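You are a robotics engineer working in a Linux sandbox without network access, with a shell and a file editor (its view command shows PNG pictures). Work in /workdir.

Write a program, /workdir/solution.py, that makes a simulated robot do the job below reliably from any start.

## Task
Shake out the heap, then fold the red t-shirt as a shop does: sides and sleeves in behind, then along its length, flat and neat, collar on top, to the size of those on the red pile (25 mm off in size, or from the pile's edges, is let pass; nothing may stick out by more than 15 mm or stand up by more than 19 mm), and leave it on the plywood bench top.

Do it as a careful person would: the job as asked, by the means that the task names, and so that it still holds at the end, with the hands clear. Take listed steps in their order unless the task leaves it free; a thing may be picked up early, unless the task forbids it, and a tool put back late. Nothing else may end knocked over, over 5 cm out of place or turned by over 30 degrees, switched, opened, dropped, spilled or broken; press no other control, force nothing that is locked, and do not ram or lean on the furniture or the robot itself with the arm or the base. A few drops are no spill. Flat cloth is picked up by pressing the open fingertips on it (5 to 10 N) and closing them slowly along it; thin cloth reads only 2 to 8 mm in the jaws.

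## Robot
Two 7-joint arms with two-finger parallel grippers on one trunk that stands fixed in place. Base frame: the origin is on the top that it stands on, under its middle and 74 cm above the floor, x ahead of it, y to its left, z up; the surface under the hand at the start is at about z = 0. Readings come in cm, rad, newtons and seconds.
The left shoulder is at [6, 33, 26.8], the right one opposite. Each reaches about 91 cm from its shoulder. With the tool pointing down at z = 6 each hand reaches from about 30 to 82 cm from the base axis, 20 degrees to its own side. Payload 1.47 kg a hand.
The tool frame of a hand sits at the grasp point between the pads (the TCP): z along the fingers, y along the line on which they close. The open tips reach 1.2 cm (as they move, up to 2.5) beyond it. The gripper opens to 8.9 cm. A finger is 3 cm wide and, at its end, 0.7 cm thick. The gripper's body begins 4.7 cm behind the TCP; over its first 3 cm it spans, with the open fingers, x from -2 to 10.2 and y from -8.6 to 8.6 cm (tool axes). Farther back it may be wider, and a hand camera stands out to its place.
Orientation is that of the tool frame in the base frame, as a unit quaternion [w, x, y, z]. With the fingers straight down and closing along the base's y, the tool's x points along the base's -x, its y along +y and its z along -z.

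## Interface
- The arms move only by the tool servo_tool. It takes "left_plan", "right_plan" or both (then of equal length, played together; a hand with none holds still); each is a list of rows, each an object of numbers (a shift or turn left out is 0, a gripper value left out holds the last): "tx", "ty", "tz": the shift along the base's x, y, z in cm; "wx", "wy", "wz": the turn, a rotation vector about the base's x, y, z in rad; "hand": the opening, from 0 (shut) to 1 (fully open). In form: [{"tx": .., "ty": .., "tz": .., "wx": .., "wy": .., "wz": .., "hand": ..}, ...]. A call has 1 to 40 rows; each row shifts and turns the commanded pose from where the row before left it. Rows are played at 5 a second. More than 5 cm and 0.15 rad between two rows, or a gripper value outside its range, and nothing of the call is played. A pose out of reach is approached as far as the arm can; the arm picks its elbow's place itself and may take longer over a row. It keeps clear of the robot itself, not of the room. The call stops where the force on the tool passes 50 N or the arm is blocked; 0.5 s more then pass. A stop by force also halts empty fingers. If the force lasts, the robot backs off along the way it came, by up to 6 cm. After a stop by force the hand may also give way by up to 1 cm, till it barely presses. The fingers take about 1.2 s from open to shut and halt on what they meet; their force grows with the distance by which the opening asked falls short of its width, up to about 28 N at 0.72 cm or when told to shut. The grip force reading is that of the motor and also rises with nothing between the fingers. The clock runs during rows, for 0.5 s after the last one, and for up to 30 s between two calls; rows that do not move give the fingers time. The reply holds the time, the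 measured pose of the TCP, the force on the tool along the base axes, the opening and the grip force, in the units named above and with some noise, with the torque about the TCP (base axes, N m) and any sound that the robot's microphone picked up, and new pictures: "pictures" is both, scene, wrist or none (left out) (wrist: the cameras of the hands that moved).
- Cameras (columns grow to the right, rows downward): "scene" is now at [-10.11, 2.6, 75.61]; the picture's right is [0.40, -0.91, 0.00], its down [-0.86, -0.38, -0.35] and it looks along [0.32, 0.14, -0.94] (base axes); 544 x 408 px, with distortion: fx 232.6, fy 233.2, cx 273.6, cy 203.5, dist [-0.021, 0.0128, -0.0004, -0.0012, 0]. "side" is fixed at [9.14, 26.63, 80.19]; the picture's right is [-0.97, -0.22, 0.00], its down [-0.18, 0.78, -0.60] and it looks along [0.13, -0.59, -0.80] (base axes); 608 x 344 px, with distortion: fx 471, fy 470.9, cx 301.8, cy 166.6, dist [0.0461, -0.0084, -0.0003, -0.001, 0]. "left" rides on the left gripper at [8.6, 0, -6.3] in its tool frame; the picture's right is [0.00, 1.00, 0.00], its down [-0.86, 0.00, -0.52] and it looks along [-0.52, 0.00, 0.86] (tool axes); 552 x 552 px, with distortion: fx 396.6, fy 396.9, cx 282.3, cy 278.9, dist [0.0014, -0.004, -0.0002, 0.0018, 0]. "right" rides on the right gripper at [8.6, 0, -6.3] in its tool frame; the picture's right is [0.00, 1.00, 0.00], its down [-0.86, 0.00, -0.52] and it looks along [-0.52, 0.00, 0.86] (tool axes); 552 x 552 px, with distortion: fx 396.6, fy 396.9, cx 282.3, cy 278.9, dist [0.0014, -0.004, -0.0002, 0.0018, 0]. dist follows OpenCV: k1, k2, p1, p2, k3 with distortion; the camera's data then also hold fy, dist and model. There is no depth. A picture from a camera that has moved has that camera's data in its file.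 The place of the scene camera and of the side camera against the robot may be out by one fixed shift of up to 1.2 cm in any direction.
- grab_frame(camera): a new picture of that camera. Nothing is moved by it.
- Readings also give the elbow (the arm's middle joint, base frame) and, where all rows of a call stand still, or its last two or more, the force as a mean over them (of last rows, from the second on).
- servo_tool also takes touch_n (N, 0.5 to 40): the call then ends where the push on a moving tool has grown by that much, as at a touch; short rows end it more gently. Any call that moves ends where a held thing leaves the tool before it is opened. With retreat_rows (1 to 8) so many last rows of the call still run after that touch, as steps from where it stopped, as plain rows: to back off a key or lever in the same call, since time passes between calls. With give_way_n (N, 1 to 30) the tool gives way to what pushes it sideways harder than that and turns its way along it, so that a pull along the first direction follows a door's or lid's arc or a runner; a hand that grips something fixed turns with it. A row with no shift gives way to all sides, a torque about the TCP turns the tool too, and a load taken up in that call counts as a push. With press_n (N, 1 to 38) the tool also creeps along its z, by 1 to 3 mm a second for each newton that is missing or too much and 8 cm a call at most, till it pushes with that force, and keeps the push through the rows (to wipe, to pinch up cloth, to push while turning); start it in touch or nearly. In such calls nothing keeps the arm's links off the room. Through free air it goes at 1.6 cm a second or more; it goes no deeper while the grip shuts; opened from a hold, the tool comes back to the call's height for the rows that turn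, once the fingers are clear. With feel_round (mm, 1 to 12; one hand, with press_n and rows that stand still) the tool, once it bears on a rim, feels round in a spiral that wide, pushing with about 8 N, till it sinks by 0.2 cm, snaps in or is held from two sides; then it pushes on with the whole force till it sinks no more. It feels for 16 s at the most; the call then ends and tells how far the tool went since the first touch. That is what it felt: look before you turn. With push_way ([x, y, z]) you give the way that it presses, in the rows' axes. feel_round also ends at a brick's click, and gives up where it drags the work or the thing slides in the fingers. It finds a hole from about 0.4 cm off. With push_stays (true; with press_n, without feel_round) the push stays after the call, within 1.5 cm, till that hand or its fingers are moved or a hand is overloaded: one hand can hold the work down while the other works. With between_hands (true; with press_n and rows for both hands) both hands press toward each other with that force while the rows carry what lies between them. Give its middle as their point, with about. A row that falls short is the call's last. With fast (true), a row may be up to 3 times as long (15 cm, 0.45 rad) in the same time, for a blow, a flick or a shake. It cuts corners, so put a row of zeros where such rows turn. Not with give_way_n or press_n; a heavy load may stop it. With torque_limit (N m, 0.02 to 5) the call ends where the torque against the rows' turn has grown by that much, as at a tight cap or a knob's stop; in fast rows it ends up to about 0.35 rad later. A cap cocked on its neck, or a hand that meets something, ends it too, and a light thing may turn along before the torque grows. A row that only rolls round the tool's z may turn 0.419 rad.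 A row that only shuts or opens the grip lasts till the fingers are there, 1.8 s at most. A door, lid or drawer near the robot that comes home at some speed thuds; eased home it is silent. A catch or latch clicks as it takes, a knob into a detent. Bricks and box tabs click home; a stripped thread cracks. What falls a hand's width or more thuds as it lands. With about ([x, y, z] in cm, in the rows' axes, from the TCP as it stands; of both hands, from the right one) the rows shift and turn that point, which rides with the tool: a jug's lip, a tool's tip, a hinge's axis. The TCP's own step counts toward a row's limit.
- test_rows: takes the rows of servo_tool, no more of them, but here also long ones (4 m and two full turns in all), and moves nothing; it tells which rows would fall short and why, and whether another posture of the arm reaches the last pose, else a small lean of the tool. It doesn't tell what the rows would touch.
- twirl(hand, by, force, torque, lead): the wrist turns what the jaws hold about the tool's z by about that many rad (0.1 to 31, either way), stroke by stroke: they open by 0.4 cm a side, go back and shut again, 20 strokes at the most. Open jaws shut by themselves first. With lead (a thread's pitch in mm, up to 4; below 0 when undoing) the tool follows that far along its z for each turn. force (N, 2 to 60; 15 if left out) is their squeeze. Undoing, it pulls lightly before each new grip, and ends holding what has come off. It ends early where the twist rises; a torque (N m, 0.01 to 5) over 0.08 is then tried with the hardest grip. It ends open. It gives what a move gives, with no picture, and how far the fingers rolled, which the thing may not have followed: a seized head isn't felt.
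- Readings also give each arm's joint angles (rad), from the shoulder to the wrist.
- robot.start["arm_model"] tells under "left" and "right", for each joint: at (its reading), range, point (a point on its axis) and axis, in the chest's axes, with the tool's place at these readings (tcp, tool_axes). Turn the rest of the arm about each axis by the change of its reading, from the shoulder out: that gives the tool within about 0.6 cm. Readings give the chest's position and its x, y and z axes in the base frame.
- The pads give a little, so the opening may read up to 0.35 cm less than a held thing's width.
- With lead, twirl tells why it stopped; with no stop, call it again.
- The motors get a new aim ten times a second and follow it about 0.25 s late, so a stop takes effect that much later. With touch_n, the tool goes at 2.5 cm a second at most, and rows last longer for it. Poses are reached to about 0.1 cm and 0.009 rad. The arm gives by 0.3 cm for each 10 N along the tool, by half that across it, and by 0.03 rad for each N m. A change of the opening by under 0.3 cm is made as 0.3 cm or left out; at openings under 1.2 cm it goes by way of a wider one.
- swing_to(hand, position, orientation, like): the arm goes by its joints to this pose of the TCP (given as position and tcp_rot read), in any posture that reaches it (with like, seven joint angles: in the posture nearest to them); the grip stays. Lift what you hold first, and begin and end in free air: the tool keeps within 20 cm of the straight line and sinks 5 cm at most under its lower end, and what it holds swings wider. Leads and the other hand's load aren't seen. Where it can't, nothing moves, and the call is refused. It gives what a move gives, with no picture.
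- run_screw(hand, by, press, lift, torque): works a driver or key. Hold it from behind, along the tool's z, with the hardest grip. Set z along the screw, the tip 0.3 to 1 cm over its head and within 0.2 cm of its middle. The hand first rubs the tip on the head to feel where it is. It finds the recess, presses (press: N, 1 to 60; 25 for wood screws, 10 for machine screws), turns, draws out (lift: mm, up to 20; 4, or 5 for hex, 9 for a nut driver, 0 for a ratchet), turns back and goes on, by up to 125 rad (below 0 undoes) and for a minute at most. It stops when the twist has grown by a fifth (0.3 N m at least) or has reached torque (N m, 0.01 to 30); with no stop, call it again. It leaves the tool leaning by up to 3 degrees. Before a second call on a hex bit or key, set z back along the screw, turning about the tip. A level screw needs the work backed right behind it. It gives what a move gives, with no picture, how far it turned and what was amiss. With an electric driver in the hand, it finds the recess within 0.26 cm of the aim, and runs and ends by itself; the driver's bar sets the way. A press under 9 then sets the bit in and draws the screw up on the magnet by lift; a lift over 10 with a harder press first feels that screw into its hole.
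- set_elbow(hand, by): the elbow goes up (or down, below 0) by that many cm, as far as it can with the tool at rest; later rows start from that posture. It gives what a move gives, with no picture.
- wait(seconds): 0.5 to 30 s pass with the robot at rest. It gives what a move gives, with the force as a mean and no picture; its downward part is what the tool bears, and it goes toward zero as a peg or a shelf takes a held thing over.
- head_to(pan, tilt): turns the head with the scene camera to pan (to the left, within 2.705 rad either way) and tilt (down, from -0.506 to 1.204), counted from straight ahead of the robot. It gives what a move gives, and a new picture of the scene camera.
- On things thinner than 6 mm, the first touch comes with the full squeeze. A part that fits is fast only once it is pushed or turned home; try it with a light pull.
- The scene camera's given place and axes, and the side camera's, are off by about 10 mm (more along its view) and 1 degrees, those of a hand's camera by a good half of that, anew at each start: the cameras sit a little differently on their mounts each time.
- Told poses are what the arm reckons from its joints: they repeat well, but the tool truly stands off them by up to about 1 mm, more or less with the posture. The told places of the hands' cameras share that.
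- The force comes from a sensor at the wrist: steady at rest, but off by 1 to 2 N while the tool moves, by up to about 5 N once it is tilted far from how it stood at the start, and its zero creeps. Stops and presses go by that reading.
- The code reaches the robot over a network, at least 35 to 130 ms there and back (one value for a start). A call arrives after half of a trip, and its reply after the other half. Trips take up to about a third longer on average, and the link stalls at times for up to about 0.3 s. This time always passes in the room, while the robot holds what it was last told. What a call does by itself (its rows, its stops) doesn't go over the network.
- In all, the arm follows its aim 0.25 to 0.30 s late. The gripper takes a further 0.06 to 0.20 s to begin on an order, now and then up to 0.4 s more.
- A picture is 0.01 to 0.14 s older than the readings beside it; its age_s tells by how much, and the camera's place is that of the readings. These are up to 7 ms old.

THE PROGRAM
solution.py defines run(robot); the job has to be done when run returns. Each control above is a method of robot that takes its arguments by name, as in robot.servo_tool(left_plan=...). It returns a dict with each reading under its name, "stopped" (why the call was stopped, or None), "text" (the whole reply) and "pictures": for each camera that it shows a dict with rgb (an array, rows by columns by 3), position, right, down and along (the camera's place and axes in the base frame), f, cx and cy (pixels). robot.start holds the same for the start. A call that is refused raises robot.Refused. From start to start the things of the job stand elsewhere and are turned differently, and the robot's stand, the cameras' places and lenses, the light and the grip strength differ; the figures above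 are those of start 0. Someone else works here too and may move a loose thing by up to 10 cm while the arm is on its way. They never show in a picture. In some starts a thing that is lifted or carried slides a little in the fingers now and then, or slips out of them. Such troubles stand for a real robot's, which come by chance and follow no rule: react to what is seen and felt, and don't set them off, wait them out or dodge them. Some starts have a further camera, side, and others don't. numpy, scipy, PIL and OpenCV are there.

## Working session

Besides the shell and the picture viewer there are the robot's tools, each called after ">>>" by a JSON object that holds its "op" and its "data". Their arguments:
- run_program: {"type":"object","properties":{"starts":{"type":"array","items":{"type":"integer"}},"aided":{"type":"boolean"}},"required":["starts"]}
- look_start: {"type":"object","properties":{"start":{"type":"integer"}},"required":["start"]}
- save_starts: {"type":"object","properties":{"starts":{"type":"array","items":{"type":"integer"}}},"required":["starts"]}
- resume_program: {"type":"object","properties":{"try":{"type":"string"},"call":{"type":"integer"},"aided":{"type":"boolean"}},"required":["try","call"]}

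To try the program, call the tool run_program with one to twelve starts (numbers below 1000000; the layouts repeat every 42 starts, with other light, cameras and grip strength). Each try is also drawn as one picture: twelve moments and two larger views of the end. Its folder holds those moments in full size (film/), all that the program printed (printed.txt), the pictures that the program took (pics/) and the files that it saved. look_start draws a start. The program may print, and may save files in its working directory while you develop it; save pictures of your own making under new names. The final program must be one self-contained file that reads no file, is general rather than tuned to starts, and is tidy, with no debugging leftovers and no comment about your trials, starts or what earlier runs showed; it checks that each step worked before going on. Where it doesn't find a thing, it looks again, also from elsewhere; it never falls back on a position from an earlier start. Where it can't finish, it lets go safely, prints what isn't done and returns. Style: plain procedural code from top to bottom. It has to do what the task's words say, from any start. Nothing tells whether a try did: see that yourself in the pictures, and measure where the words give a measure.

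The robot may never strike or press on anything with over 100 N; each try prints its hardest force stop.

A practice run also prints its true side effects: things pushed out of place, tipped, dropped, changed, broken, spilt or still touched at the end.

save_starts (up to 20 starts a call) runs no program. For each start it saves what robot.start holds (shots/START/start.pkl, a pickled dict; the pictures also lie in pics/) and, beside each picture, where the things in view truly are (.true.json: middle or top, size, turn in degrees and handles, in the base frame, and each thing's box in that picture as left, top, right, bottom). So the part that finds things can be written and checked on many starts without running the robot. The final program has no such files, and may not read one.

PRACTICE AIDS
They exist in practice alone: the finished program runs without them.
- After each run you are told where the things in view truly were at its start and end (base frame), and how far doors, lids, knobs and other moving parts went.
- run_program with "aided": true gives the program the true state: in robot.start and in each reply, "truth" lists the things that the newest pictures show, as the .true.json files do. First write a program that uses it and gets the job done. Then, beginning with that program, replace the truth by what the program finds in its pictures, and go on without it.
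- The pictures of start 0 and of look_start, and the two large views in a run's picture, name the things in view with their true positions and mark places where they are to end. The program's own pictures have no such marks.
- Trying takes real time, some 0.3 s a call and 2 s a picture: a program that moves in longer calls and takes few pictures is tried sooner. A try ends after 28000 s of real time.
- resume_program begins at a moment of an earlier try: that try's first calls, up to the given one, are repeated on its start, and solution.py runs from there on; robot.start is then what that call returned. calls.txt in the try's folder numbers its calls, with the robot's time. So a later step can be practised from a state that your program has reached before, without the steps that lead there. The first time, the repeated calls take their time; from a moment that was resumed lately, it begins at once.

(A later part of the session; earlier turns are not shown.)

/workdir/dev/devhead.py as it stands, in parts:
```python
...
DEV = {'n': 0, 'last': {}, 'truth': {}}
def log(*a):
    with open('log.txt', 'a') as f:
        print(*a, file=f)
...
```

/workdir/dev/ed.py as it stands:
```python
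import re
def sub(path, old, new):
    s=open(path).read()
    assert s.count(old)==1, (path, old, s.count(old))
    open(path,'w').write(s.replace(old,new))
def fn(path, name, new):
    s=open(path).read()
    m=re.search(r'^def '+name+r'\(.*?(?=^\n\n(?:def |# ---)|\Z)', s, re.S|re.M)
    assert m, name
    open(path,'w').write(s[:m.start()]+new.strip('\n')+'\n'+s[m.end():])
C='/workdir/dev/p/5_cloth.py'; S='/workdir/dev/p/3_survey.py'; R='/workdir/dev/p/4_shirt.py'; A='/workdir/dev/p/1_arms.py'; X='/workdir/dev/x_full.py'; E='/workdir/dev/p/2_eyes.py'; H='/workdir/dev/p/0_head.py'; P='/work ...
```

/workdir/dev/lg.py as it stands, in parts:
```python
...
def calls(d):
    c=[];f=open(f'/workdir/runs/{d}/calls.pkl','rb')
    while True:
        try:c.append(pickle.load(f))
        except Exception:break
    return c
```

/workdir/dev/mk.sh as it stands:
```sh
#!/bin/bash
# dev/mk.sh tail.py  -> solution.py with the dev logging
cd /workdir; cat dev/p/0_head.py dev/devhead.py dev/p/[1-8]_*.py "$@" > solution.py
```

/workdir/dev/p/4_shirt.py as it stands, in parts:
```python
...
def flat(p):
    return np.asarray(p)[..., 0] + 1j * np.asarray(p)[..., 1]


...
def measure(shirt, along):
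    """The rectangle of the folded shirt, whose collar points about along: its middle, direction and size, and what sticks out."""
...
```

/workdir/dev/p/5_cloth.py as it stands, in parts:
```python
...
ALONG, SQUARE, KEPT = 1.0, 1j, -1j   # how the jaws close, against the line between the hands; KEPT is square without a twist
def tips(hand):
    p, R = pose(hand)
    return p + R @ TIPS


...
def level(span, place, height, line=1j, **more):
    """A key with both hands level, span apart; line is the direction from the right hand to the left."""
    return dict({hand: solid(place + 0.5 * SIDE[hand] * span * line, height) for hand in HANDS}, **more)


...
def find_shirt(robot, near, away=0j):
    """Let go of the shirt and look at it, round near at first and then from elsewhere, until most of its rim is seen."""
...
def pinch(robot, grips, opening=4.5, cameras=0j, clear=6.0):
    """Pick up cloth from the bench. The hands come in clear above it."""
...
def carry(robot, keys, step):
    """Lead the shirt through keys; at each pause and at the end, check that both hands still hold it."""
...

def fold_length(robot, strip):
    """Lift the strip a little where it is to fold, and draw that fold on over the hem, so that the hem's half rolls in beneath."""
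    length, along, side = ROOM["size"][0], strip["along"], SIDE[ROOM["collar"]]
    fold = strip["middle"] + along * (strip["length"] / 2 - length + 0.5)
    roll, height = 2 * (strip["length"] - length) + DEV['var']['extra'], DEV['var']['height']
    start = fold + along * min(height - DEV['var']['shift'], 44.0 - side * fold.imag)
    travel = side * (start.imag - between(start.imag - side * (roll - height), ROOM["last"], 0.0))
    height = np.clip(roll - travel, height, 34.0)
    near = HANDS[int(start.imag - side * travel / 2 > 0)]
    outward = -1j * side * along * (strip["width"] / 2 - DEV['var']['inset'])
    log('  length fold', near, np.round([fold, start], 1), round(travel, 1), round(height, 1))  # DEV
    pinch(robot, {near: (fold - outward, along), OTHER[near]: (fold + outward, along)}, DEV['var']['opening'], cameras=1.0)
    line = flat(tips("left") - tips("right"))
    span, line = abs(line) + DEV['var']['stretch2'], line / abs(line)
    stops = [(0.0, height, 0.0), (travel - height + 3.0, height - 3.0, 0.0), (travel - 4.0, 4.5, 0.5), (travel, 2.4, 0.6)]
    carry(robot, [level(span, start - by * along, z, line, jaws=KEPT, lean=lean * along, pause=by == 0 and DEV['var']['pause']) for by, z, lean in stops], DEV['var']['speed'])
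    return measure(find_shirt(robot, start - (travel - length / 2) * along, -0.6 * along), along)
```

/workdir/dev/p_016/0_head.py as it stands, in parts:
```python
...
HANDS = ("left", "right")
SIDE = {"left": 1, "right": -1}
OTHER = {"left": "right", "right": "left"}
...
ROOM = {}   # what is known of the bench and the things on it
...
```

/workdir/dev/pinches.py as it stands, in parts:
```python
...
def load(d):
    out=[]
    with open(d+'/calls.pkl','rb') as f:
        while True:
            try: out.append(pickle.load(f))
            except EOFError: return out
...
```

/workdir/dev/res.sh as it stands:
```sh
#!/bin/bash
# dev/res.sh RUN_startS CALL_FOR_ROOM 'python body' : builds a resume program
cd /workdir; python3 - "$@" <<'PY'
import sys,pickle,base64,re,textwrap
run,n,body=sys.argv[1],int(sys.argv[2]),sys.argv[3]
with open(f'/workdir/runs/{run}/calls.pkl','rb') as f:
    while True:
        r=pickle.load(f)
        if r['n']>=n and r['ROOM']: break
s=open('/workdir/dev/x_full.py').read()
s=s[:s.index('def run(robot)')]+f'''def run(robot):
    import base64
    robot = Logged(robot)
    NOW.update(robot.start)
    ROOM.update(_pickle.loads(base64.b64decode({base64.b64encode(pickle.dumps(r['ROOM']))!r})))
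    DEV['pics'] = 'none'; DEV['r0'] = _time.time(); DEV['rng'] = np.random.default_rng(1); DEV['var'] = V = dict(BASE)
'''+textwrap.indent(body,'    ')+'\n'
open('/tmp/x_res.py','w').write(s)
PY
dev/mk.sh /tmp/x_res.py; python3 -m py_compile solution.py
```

```bash
cd /workdir; cat dev/x_full.py; cat dev/devhead.py 2>/dev/null
```

```text
def put_down(robot):
    """Bring down whatever hangs from the hands, so that it can be let go."""
    if any(holds(hand) and tips(hand)[2] > 25 for hand in HANDS):
        keys = [{hand: solid(40.0 + 1j * (ROOM["middle"] + 20.0 * SIDE[hand]), 14.0 if holds(hand) else 40.0) for hand in HANDS}]
        move(robot, *lead(keys, 8.0))


BASE = dict(stretch=2.0, more=-0.3, height=31.0, extra=6.0, inset=2.2, opening=3.6, stretch2=1.0, speed=5.0, shift=3.0, pause=False)


def draw_lots():
    rng = DEV['rng']
    DEV['var'] = dict(stretch=float(rng.choice([2.0, 3.0])), more=-2.0, height=float(rng.choice([15.0, 20.0, 26.0])), extra=float(rng.choice([5.0, 9.0])),
                      inset=float(rng.choice([2.2, 3.5])), opening=float(rng.choice([3.6, 4.5])), stretch2=float(rng.choice([0.3, 1.0])))
    log(DEV['var'])


def fold_shirt(robot):
    near, shaken = ROOM["heap"], False
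    for _ in range(8):
        try:
            if _time.time() - DEV['r0'] > 2700: break  # DEV
            draw_lots()  # DEV
            put_down(robot)
            shirt, grips = find_shirt(robot, near), None
            near = 42.0 + 1j * ROOM["middle"]
            for _ in range(4):
                cut = read_cut(shirt) if shaken else None
                grips = cut and shoulder_grips(shirt, cut)
                if grips:
                    break
                if _time.time() - DEV['r0'] > 2500: return None  # DEV
                shirt, shaken = shake_out(robot, shirt, cut), True
            else:
                raise Mishap("the shoulders were not found")
            cut = spread(robot, grips)
            if neck_seam(robot, cut) < 2.0:
                cut = turn_over(robot, cut)
                neck_seam(robot, cut)
            return fold_length(robot, fold_sides(robot, cut))
        except Mishap as mishap:
            log('MISHAP', mishap)  # DEV
            print("Starting again:", mishap)


def run(robot):
    robot = Logged(robot)
    NOW.update(robot.start)
    DEV['rng'] = np.random.default_rng(int(robot.start['pictures']['scene']['rgb'].sum()))
    ROOM.update(arms=robot.start["arm_model"], rounds=0, missed=[], low=np.array([-20., -60, -0.5]), high=np.array([66., 51, 200]), boxes={'pole': (np.array([-12., -4, 0]), np.array([6., 4, 80]))})
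    for hand in sorted(HANDS, key=lambda hand: SIDE[hand] * pose(hand)[0][1]):
        swing(robot, hand, *rest_pose(hand))
    survey(robot)
    plan_work()
    basket, pile = ROOM['basket'], ROOM['pile']
    home, parked = move_basket(robot, basket['middle'], at_height(pile['middle'], pile['top'] + 1.0))
    set_box('basket', basket['corners'] + (parked - basket['middle'])[:2], parked[2] + basket['top'])
    NOW.update(robot.head_to(pan=np.radians(0.4 * ROOM['middle']), tilt=0.8))
    del ROOM['boxes']['shirt']
    DEV['pics'] = 'both'
    DEV['r0'] = _time.time()
    package = fold_shirt(robot)
    if package:
        look_closely(robot, solid(package['middle']), height=40.0)
        hand = HANDS[int(package['middle'].imag < 0)]
        look_at(robot, hand, solid(package['middle'] + 38j * SIDE[hand], 17.0), package['middle'])
        move(robot, {hand: rest_pose(hand) for hand in HANDS})
        del ROOM['boxes']['basket']
        set_box('shirt', solid(package['middle'] + np.array([-19 - 15j, 19 + 15j])), 8.0, 1.0)
        move_basket(robot, parked, home)
        move(robot, {hand: rest_pose(hand) for hand in HANDS})
import time as _time, sys as _sys, pickle as _pickle
np.set_printoptions(suppress=True, precision=1, linewidth=200)
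DEV = {'n': 0, 'last': {}, 'truth': {}}
def log(*a):
    with open('log.txt', 'a') as f:
        print(*a, file=f)
def truth(name='red t-shirt'):
    for k, v in DEV['truth'].items():
        if k.startswith(name): return v
def _note(r, tag, args=None):
    t = _time.time()
    log(f"#{DEV['n']} [{t-DEV.setdefault('t0',t):5.0f} cpu {_time.process_time():.1f}] {r.get('clock')} {tag} {r.get('stopped') or ''} {'WARN ' + str(DEV['warn']) if DEV.get('warn') else ''} {'SOUND '+str([l for l in r['text'].splitlines() if 'sound' in l or 'heard' in l]) if ('sound' in r['text'] or 'heard' in r['text']) else ''}")
    with open('calls.pkl', 'ab') as f:
        _pickle.dump(dict({k: v for k, v in r.items() if k != 'pictures'}, n=DEV['n'], tag=tag, args=args, pictures={c: {k: v for k, v in p.items() if k != 'rgb'} for c, p in (r.get('pictures') or {}).items()},
                          ROOM=dict(ROOM) if r.get('pictures') else None), f)
    if args and 'carry' in tag and 'left_plan' in args and 'right_plan' in args: log('      yawed', [round(np.degrees(sum(w['wz'] for w in args[h + '_plan']))) for h in HANDS], 'fingers', [np.round(Rotation.from_quat(np.roll(r[h+'_tcp_rot'], -1)).as_matrix()[:2, 2], 1).tolist() for h in HANDS], 'jaws', [round(np.degrees(np.arctan(np.divide(*Rotation.from_quat(np.roll(r[h+'_tcp_rot'], -1)).as_matrix()[1::-1, 1] + 1e-6)))) for h in HANDS])
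    DEV['n'] += 1; DEV['warn'] = {}
    for h in HANDS:
        if h + '_position' not in r: continue
        v = np.r_[r[h + '_joint angles'], r[h + '_grip_width']]
        if h not in DEV['last'] or np.abs(v - DEV['last'][h]).max() > 0.01:
            log(f"    {h[0]} {r[h+'_position']} F {r.get(h+'_mean force', r[h+'_wrist_force'])} w {r[h+'_grip_width']}/{r[h+'_grasp_force']} q {[round(v,1) for v in r[h+'_joint angles']]} el {[round(v) for v in r[h+'_elbow']]} off {np.linalg.norm(posture(h, np.array(r[h+'_position']), Rotation.from_quat(np.roll(r[h+'_tcp_rot'], -1)).as_matrix())[0][2] - r[h+'_elbow']):.0f} tilt {angle(Rotation.from_quat(np.roll(r[h+'_tcp_rot'], -1)).as_matrix()[:,2], -UP):.0f}")
        DEV['last'][h] = v
    if r.get('pictures'):
        for th in r.get('truth', []):
            DEV['truth'][th['name']] = th
            if th['name'] == 'red t-shirt': log('    T', th['own_corners'], 'neck', th['neck'], 'open', th['lies_open'], 'top', th['top_z'], 'box', th.get('corners') if th['lies_open'] < 0.62 and th['top_z'] < 9 else '', {k: v for k, v in th.items() if k not in ('name', 'own_corners', 'neck', 'lies_open', 'top_z', 'box', 'corners', 'centre')} or '')
            if th['name'].startswith('washing') and th['centre'] != DEV.get('basket'):
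                DEV['basket'] = th['centre']; log('    B', th['centre'], th['yaw'], 'tilt', th['tilt'])
class Logged:
    def __init__(s, robot):
        s._r = robot; s.start = robot.start; s.Refused = robot.Refused
        _note(robot.start, 'start')
    def __getattr__(s, name):
        f = getattr(s._r, name)
        def call(**k):
            fr = _sys._getframe(1); names = []
            while fr and fr.f_code.co_name != 'run' and len(names) < 4:
                names.append(fr.f_code.co_name); fr = fr.f_back
            n = len(k.get('left_plan') or k.get('right_plan') or [])
            try: r = f(**k)
            except s.Refused as e:
                log('REFUSED', name, names, e); raise
            _note(r, f"{name if name != 'servo_tool' else str(n)+'rows'} {'<'.join(x for x in names if x != 'move')}", k)
            return r
        return call
def log_plan(hand, depth, short, balls, clash, way):
    v = {'walls': (depth.max(), 0.5), 'short': (short.max(), 2.5), 'clash': (clash, 2)}
    for name, (low, high) in ROOM['boxes'].items():
        d = over(BALL_RADII - np.linalg.norm(over(low - balls) + over(balls - high), axis=-1))[..., 3:].max(0)
        v[f'{name}/{d.argmax()+3}'] = d.max(), 1.0
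    W = DEV.setdefault('warn', {})
    for k, (x, lim) in v.items():
        if x > lim: W[hand[0] + ' ' + k] = max(round(float(x), 1), W.get(hand[0] + ' ' + k, 0))
    if way[1]: W[hand[0] + ' long'] = 1
def log_grip(hand):
    if not truth(): return
    d = np.linalg.norm(np.array(truth()['own_corners']) - tips(hand), axis=1)
    log('  grip', hand, ['H0', 'H1', 'S1', 'S0'][d.argmin()], round(d.min(), 1))
def true_front_up():
    if not truth(): return None
    c = np.array(truth()['own_corners'])
    return np.cross(c[1] - c[0], np.array(truth()['neck']) - c[:2].mean(0))[2] > 0
```

```bash
cd /workdir; export OPENBLAS_NUM_THREADS=1; ls runs/018_start2 runs/018_start2/film runs/018_start2/pics; cat runs/018_start2/log.txt | cut -c1-230
```

```text
runs/018_start2:
calls.pkl
calls.txt
film
film.png
log.txt
pics
printed.txt
solution.py

runs/018_start2/film:
00_0s.png
01_13s.png
02_32s.png
03_45s.png
04_58s.png
05_80s.png
06_100s.png
07_124s.png
08_140s.png
09_158s.png
10_191s.png
11_211s.png

runs/018_start2/pics:
076_left.json
076_left.png
084_left.json
084_left.png
084_right.json
084_right.png
090_left.json
090_left.png
090_right.json
090_right.png
#0 [    0 cpu 0.8] 168.2 start   
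    l [43.62, 22.09, 21.2] F [0.2, -0.4, 0.4] w 3.48/0.1 q [0.3, -0.5, 0.0, 2.6, -0.1, 0.6, 0.4] el [-2, 35, 55] off 1 tilt 20
    r [29.69, -16.04, 57.99] F [0.3, 0.1, 0.5] w 3.43/0.0 q [0.2, -0.6, 0.3, 1.6, 0.0, 1.8, 0.5] el [-6, -33, 54] off 9 tilt 20
    T [[32.4, -39.0, 0.9], [54.5, -31.3, 1.7], [46.6, 21.4, 1.4], [23.1, 11.6, 0.1]] neck [51.6, 27.1, 0.2] open 0.69 top 4.9 box  
#1 [    8 cpu 0.9] 172.1 12rows pinch<lift_by_fold<fold_sides   
    l [38.45, 24.22, 3.32] F [-0.3, 0.1, -0.1] w 4.49/0.0 q [0.5, 0.0, -0.1, 2.7, -0.4, 0.6, -0.9] el [12, 31, 56] off 0 tilt 13
    r [41.17, -35.79, 3.4] F [0.1, -0.1, -0.3] w 4.56/0.0 q [-0.2, 0.1, 0.0, 2.6, 0.4, 0.5, 1.0] el [13, -34, 56] off 0 tilt 13
#2 [   29 cpu 0.9] 175.4 4rows pinch<lift_by_fold<fold_sides   
    l [38.63, 24.13, 2.95] F [-0.34, -0.12, 6.26] w 0.48/17.5 q [0.5, 0.1, -0.1, 2.7, -0.4, 0.5, -0.9] el [12, 31, 56] off 0 tilt 13
    r [41.39, -35.79, 2.95] F [0.94, 0.24, 5.82] w 0.41/28.0 q [-0.2, 0.1, 0.0, 2.6, 0.5, 0.5, 1.0] el [14, -34, 56] off 0 tilt 13
#3 [   66 cpu 1.2] 180.4 20rows carry<fold_sides   
      yawed [8, 2] fingers [[-0.0, -0.8], [0.2, -0.6]] jaws [0, -10]
    l [34.81, 31.44, 61.17] F [2.3, -1.6, -1.2] w 0.41/27.8 q [0.6, -0.4, -0.8, 1.4, 0.7, 2.1, -1.4] el [1, 41, 55] off 9 tilt 51
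    r [34.4, -30.88, 61.64] F [-0.1, 2.2, 0.2] w 0.36/27.8 q [-0.3, -0.4, 0.6, 1.3, -0.5, 2.1, 1.8] el [0, -28, 56] off 8 tilt 39
#4 [   88 cpu 1.2] 183.8 10rows carry<fold_sides   
      yawed [0, 9] fingers [[0.0, -0.0], [0.0, 0.0]] jaws [0, 0]
    l [56.95, 29.54, 30.2] F [0.0, -0.8, -0.2] w 0.41/28.1 q [0.4, 0.1, -0.4, 1.7, 0.1, 1.3, -1.5] el [14, 31, 55] off 1 tilt 0
    r [56.96, -32.63, 30.24] F [-0.3, 1.0, -0.3] w 0.36/27.6 q [-0.2, 0.1, 0.3, 1.7, -0.0, 1.3, 1.6] el [14, -34, 55] off 1 tilt 0
#5 [  107 cpu 1.3] 186.7 11rows carry<fold_sides   
      yawed [0, 0] fingers [[-0.3, 0.0], [-0.3, -0.0]] jaws [0, 0]
    l [29.7, 29.47, 3.99] F [-0.1, 0.2, 0.4] w 0.41/28.0 q [0.5, -0.1, -0.4, 2.8, -0.0, 0.8, -1.4] el [8, 34, 56] off 1 tilt 20
    r [29.7, -32.43, 3.99] F [0.0, 0.2, 0.5] w 0.36/28.1 q [-0.2, -0.1, 0.3, 2.8, 0.0, 0.8, 1.6] el [8, -32, 56] off 1 tilt 20
#6 [  121 cpu 1.3] 190.6 12rows look_down<find_shirt<fold_sides   
    l [35.55, 14.45, 58.16] F [0.7, -0.4, 0.3] w 3.48/0.1 q [0.2, -0.4, 0.3, 1.4, -0.1, 1.8, 0.5] el [-1, 33, 56] off 5 tilt 20
    r [35.51, -17.58, 57.95] F [0.1, -0.1, -0.1] w 3.48/0.1 q [0.2, -0.5, 0.3, 1.5, -0.0, 1.8, 0.4] el [-2, -33, 55] off 5 tilt 20
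    T [[33.7, -35.3, 0.2], [46.2, -32.0, 0.1], [36.5, 20.0, 0.1], [47.8, 19.3, 0.5]] neck [39.6, 32.4, 0.2] open 0.53 top 2.4 box [[26.9, 30.7, 1.3], [26.7, -35.1, 1.2], [55.3, -32.7, 0.4], [54.2, 32.0, 0.6]] 
  measured [67.7 27.7  1.2] turn 89.9 spreads [[-1.6, -0.7, 1.1, 1.7], [-0.5, -0.3, 0.8, 1.0], [-0.2, -0.2, 0.7, 1.2], [-0.6, -0.2, 0.2, 0.6]]
  length fold left [41.1 -2.3j 41.1+25.7j] 62.9 31.0
#7 [  131 cpu 1.4] 194.0 9rows pinch<fold_length   
    l [28.75, -2.27, 3.34] F [-0.5, 0.2, 0.6] w 3.48/0.1 q [0.4, 0.3, 0.5, 2.3, 0.1, 0.7, 0.9] el [17, 25, 53] off 4 tilt 13
    r [52.01, -2.24, 3.47] F [-0.5, 0.1, -0.1] w 3.48/0.0 q [0.3, 0.7, 0.3, 1.7, -0.1, 1.0, 0.6] el [27, -25, 46] off 4 tilt 13
#8 [  193 cpu 1.5] 200.2 4rows pinch<fold_length   
    l [28.92, -2.46, 3.13] F [-0.87, -0.54, 6.58] w 0.48/5.0 q [0.4, 0.3, 0.5, 2.3, 0.0, 0.7, 0.9] el [18, 25, 53] off 5 tilt 13
    r [52.22, -2.15, 3.1] F [-0.55, 0.56, 6.42] w 0.43/2.9 q [0.3, 0.7, 0.3, 1.7, -0.1, 1.0, 0.6] el [27, -25, 46] off 4 tilt 13
#9 [  246 cpu 1.7] 206.5 26rows carry<fold_length   
      yawed [-1, -4] fingers [[0.1, -0.2], [-0.0, 0.2]] jaws [90, 90]
    l [28.49, -36.69, 4.3] F [0.6, 0.3, 0.5] w 0.19/27.8 q [1.0, 1.1, 0.5, 1.1, -0.6, 0.9, 1.5] el [19, 8, 37] off 5 tilt 12
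    r [53.09, -37.79, 4.22] F [-0.4, -0.2, -0.2] w 0.24/28.7 q [-0.1, 0.3, -0.0, 2.2, 0.4, 0.7, -0.5] el [21, -35, 53] off 0 tilt 13
#10 [  263 cpu 1.8] 211.3 16rows look_down<find_shirt<fold_length   
    l [31.74, 5.04, 58.2] F [0.9, 0.0, 0.0] w 3.53/0.1 q [-0.0, -0.3, 0.7, 1.3, -0.0, 1.8, 0.7] el [1, 30, 56] off 7 tilt 20
    r [33.61, -39.14, 58.09] F [0.3, -0.1, 0.0] w 3.53/0.0 q [-0.1, -0.5, -0.2, 1.5, 0.2, 2.0, -1.0] el [-3, -33, 55] off 5 tilt 20
    T [[25.7, -7.6, 1.2], [59.8, -7.4, 0.2], [47.9, -7.5, 0.5], [41.0, -10.4, 0.6]] neck [41.5, -2.1, 0.2] open 0.36 top 3.8 box [[23.6, -6.2, 1.8], [29.0, -37.6, 2.5], [55.7, -36.9, 2.0], [63.0, -6.3, 2.1]] 
  measured [37.3 36.2  2.7] turn 88.0 spreads [[-3.1, -2.2, 1.1, 1.8], [-2.0, -1.2, 1.4, 1.7], [-5.3, -4.3, 1.1, 1.6], [-3.1, -2.6, 2.2, 2.7]]
```

View /workdir/runs/018_start2/film.png

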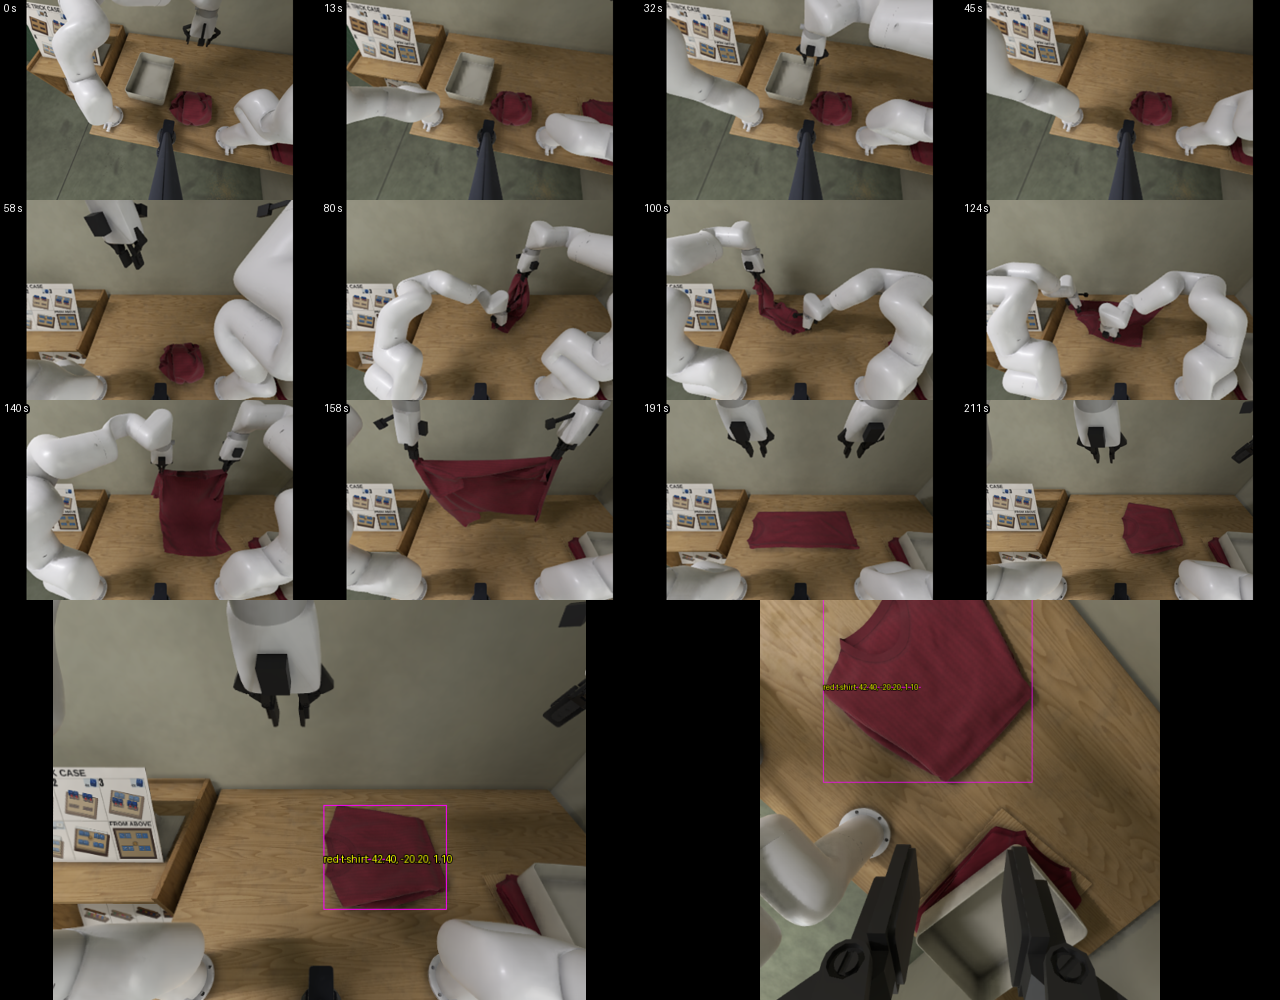

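```bash
cd /workdir; export OPENBLAS_NUM_THREADS=1; cp -r dev/p dev/p_018; cp dev/x_full.py dev/p_018/x_full.txt; cat > /tmp/e.py <<'EOF'
exec(open('dev/ed.py').read())
s=open(C).read()
s=s[:s.index('def fold_length')]+'''def draw_under(robot, strip, keep, stops):
    """Pinch both edges of the strip, keep from its collar's end, and lead them through stops: so far toward the hem, so high."""
    along, side = strip["along"], SIDE[ROOM["collar"]]
    fold = strip["middle"] + along * (strip["length"] / 2 - keep)
    near = HANDS[int(fold.imag - side * stops[-1][0] / 2 > 0)]
    outward = -1j * side * along * (strip["width"] / 2 - DEV['var']['inset'])
    log('  length fold', near, np.round(fold, 1), stops)  # DEV
    pinch(robot, {near: (fold - outward, along), OTHER[near]: (fold + outward, along)}, DEV['var']['opening'], cameras=1.0)
    line = flat(tips("left") - tips("right"))
    span, line = abs(line) + DEV['var']['stretch2'], line / abs(line)
    carry(robot, [level(span, fold - by * along, z, line, jaws=KEPT, lean=0.6 * along * (z < 5)) for by, z in stops], DEV['var']['speed'])
    return measure(find_shirt(robot, fold - (stops[-1][0] - keep / 2) * along, -0.6 * along), along)


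def fold_length(robot, strip):
    """Tuck the hem under, then draw the line of the last fold on over it, so that the hem's half lies beneath."""
    cuff = DEV['var']['cuff']
    strip = draw_under(robot, strip, strip["length"] - cuff, [(-cuff + 1.0, cuff + DEV['var']['height']), (-4.0, 5.0), (0.0, 2.4)])
    arm = strip["length"] - ROOM["size"][0] + 0.5
    arc = [(0.35 * arm, 0.6 * arm), (arm, arm), (1.65 * arm, 0.6 * arm), (2 * arm - 1.5, 4.5), (2 * arm + DEV['var']['extra'], 2.4)]
    return draw_under(robot, strip, ROOM["size"][0] - 0.5, arc)
'''
open(C,'w').write(s)
sub(X,"height=31.0, extra=6.0,","height=1.0, extra=1.5, cuff=12.0,")
EOF
python3 /tmp/e.py; dev/res.sh 017_start2 60 "fold_length(robot, fold_sides(robot, ROOM['cut']))"; python3 - <<'EOF'
import pickle
with open('/workdir/runs/017_start2/calls.pkl','rb') as f:
    while True:
        r=pickle.load(f)
        if r['n']>=60 and r['ROOM']: break
print({k:v for k,v in r['ROOM'].items() if k not in('arms',)})
EOF
```

```text
{'rounds': 0, 'missed': [], 'low': array([-32.    , -95.7875,  -0.5   ]), 'high': array([ 73.5, 101.5, 200. ]), 'boxes': {'pole': (array([-12.,  -4.,   0.]), array([ 6.,  4., 80.])), 'beyond': (array([-20. ,  45.5, -10. ]), array([ 90. , 101.5,   6. ])), 'further': (array([-20. ,  55.5, -10. ]), array([ 90. , 111.5,  45. ])), 'pile': (array([ -4.14370918, -85.40513611, -10.        ]), array([ 35.86642075, -51.87123108,   6.8       ])), 'basket': (array([ -0.47630778, -80.94691302, -10.        ]), array([ 31.70405111, -55.28585269,  11.7       ]))}, 'wood': {'right': np.float64(0.12319171561135187), 'left': np.float64(0.11657094160715738)}, 'far': np.float64(74.0), 'ends': array([-95.7875,  41.5   ]), 'open_ahead': np.False_, 'heap': np.complex128(16.46216657593903-10.96516058791508j),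 'pile': {'middle': array([ 15.86135578, -68.63818359,   0.        ]), 'axis': array([0.9943592 , 0.10606495, 0.        ]), 'length': np.float64(35.24405828946562), 'width': np.float64(27.953425158086176), 'corners': array([[ -3.14370918, -56.60939026],
       [ -0.17883301, -84.40513611],
       [ 34.86642075, -80.66697693],
       [ 31.90154457, -52.87123108]]), 'top': np.float64(3.7999999999999994)}, 'basket': {'middle': array([33.22549438, 14.89887023,  0.        ]), 'axis': array([ 0.99693838, -0.0781912 ,  0.        ]), 'length': np.float64(30.44767320888599), 'width': np.float64(23.351813445788295), 'corners': array([[17.13531494,  4.44908047],
       [47.48976898,  2.0683403 ],
       [49.31567383, 25.34865952],
       [18.96121979, 27.72940063]]), 'top': np.float64(8.400000000000004)}, 'free': [np.float64(-48.87123107910156), np.float64(39.5)], 'size': (np.float64(36.24405828946562), np.float64(28.153425158086176)), 'collar': 'left', 'middle': 0.0, 'last': array([-47.87123108, -37.17571799]), 'lay_end': 63.0, 'cut': {'origin': np.complex128(55.17596581234082-38.735291639396245j), 'turn': np.complex128(-0.04345201230331257+0.9990555152877104j), 'side': 1, 'shoulder': np.complex128(38.67913355383588+23.506674387716956j), 'hem': np.complex128(41.289092000381586-36.50190156710583j)}}
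```

>>> {"op": "resume_program", "data": {"try": "017_start2", "call": 54, "aided": true}}

```text
start 2: the program ran to its end; ended at 229 s after 14 calls; force stops 0; side effects: shirt basket was pushed out of place; picture: runs/019_start2/film.png
truly, at the start (base frame, cm): plywood bench top top [34.0, -27.0, 0.0], turned -90.0 degrees; red t-shirt middle [19.4, -11.6, 4.6], its own corners (two of the hem, then the upper outer ends) [[29.2, -15.9, 0.2], [26.0, -14.0, 0.2], [29.0, -7.7, 3.0], [28.9, -9.0, 0.4]], the middle of its top edge [13.5, -9.5, 7.9], 12% lying open; washing basket middle [33.4, 15.3, 4.3], turned 176.0 degrees; folded red t-shirt middle [16.5, -68.6, 3.7], turned -83.0 degrees; folded red t-shirt middle [18.0, -67.3, 1.7], turned -86.0 degrees; shirt board middle [17.2, -68.1, 0.4], turned -84.0 degrees
truly, at the end (base frame, cm): plywood bench top top [34.0, -27.0, 0.0], turned -90.0 degrees; red t-shirt middle [41.7, -30.5, 1.6], its own corners (two of the hem, then the upper outer ends) [[29.5, -21.4, 0.1], [49.4, -26.9, 0.1], [37.8, -23.0, 0.1], [48.2, -23.9, 2.6]], the middle of its top edge [41.1, -12.2, 0.2], 29% lying open
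```

```bash
cd /workdir; export OPENBLAS_NUM_THREADS=1; grep -E '^#|measured|  T|length fold' runs/019_start2/log.txt | cut -c1-250; COLS=3 STEP=0.15 python3 dev/tops.py 019 '2:@look_down'
```

```text
#0 [    0 cpu 0.5] 168.2 start   
    T [[32.4, -39.0, 0.9], [54.5, -31.3, 1.7], [46.6, 21.4, 1.4], [23.1, 11.6, 0.1]] neck [51.6, 27.1, 0.2] open 0.69 top 4.9 box  
#1 [    9 cpu 0.6] 172.1 12rows pinch<lift_by_fold<fold_sides   
#2 [   29 cpu 0.6] 175.2 4rows pinch<lift_by_fold<fold_sides   
#3 [   71 cpu 1.1] 180.3 20rows carry<fold_sides   
#4 [   99 cpu 1.1] 183.8 10rows carry<fold_sides   
#5 [  139 cpu 1.2] 187.6 11rows carry<fold_sides   
#6 [  157 cpu 1.3] 191.5 12rows look_down<find_shirt<fold_sides   
    T [[33.9, -35.4, 0.2], [46.1, -32.5, 0.2], [38.4, 20.0, 0.1], [48.0, 19.5, 0.5]] neck [40.7, 32.1, 0.2] open 0.52 top 2.7 box [[27.7, 30.9, 1.4], [27.0, -35.2, 0.7], [55.3, -32.7, 0.5], [53.3, 31.1, 2.1]] 
  measured [67.7 27.4  1.4] turn 89.8 spreads [[-1.3, -0.5, 1.0, 1.5], [-0.5, -0.2, 0.7, 1.0], [-0.5, -0.5, 0.7, 1.4], [-1.5, -0.5, 0.1, 0.4]]
  length fold left (41.2-22.5j) [(-11.0, 13.0), (-4.0, 5.0), (0.0, 2.4)]
#7 [  169 cpu 1.4] 195.7 13rows pinch<draw_under<fold_length   
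#8 [  214 cpu 1.5] 202.0 4rows pinch<draw_under<fold_length   
#9 [  237 cpu 1.6] 205.1 8rows carry<draw_under<fold_length   
#10 [  255 cpu 1.7] 209.7 19rows look_down<find_shirt<draw_under  WARN {'l clash': 2.8, 'r clash': 2.8} 
    T [[29.1, -18.1, 0.1], [49.7, -21.3, 0.1], [38.2, 18.4, 0.1], [47.8, 18.1, 0.5]] neck [40.3, 30.6, 0.2] open 0.43 top 3.8 box [[27.4, 29.2, 1.4], [27.3, -22.5, 1.8], [54.6, -22.5, 3.0], [52.9, 29.9, 2.1]] 
  measured [55.7 27.4  3.8] turn 90.6 spreads [[-45.9, -1.2, 1.2, 1.7], [-0.5, -0.4, 0.4, 0.4], [-0.5, -0.4, 2.2, 3.8], [-1.1, -0.8, 0.6, 0.9]]
  length fold left (41.4-4j) [(np.float64(6.975760448287416), np.float64(11.95844648277843)), (np.float64(19.930744137964048), np.float64(19.930744137964048)), (np.float64(32.88572782764068), np.float64(11.95844648277843)), (np.float64(38.36148827592
#11 [  268 cpu 1.8] 213.8 13rows pinch<draw_under<fold_length   
#12 [  318 cpu 1.9] 220.1 4rows pinch<draw_under<fold_length   
#13 [  349 cpu 2.1] 224.1 15rows carry<draw_under<fold_length   
#14 [  365 cpu 2.2] 228.9 16rows look_down<find_shirt<draw_under   
    T [[29.5, -21.4, 0.1], [49.4, -26.9, 0.1], [37.8, -23.0, 0.1], [48.2, -23.9, 2.6]] neck [41.1, -12.2, 0.2] open 0.29 top 4.8 box [[27.9, -13.6, 1.1], [28.6, -46.1, 1.7], [55.4, -45.1, 3.1], [54.3, -13.2, 1.1]] 
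  measured [37.3 28.5  2.6] turn 93.4 spreads [[-8.1, -1.0, 1.3, 1.8], [-0.5, -0.5, 0.2, 0.3], [-1.5, -0.9, 2.3, 2.6], [-0.8, -0.5, 0.3, 0.5]]
```

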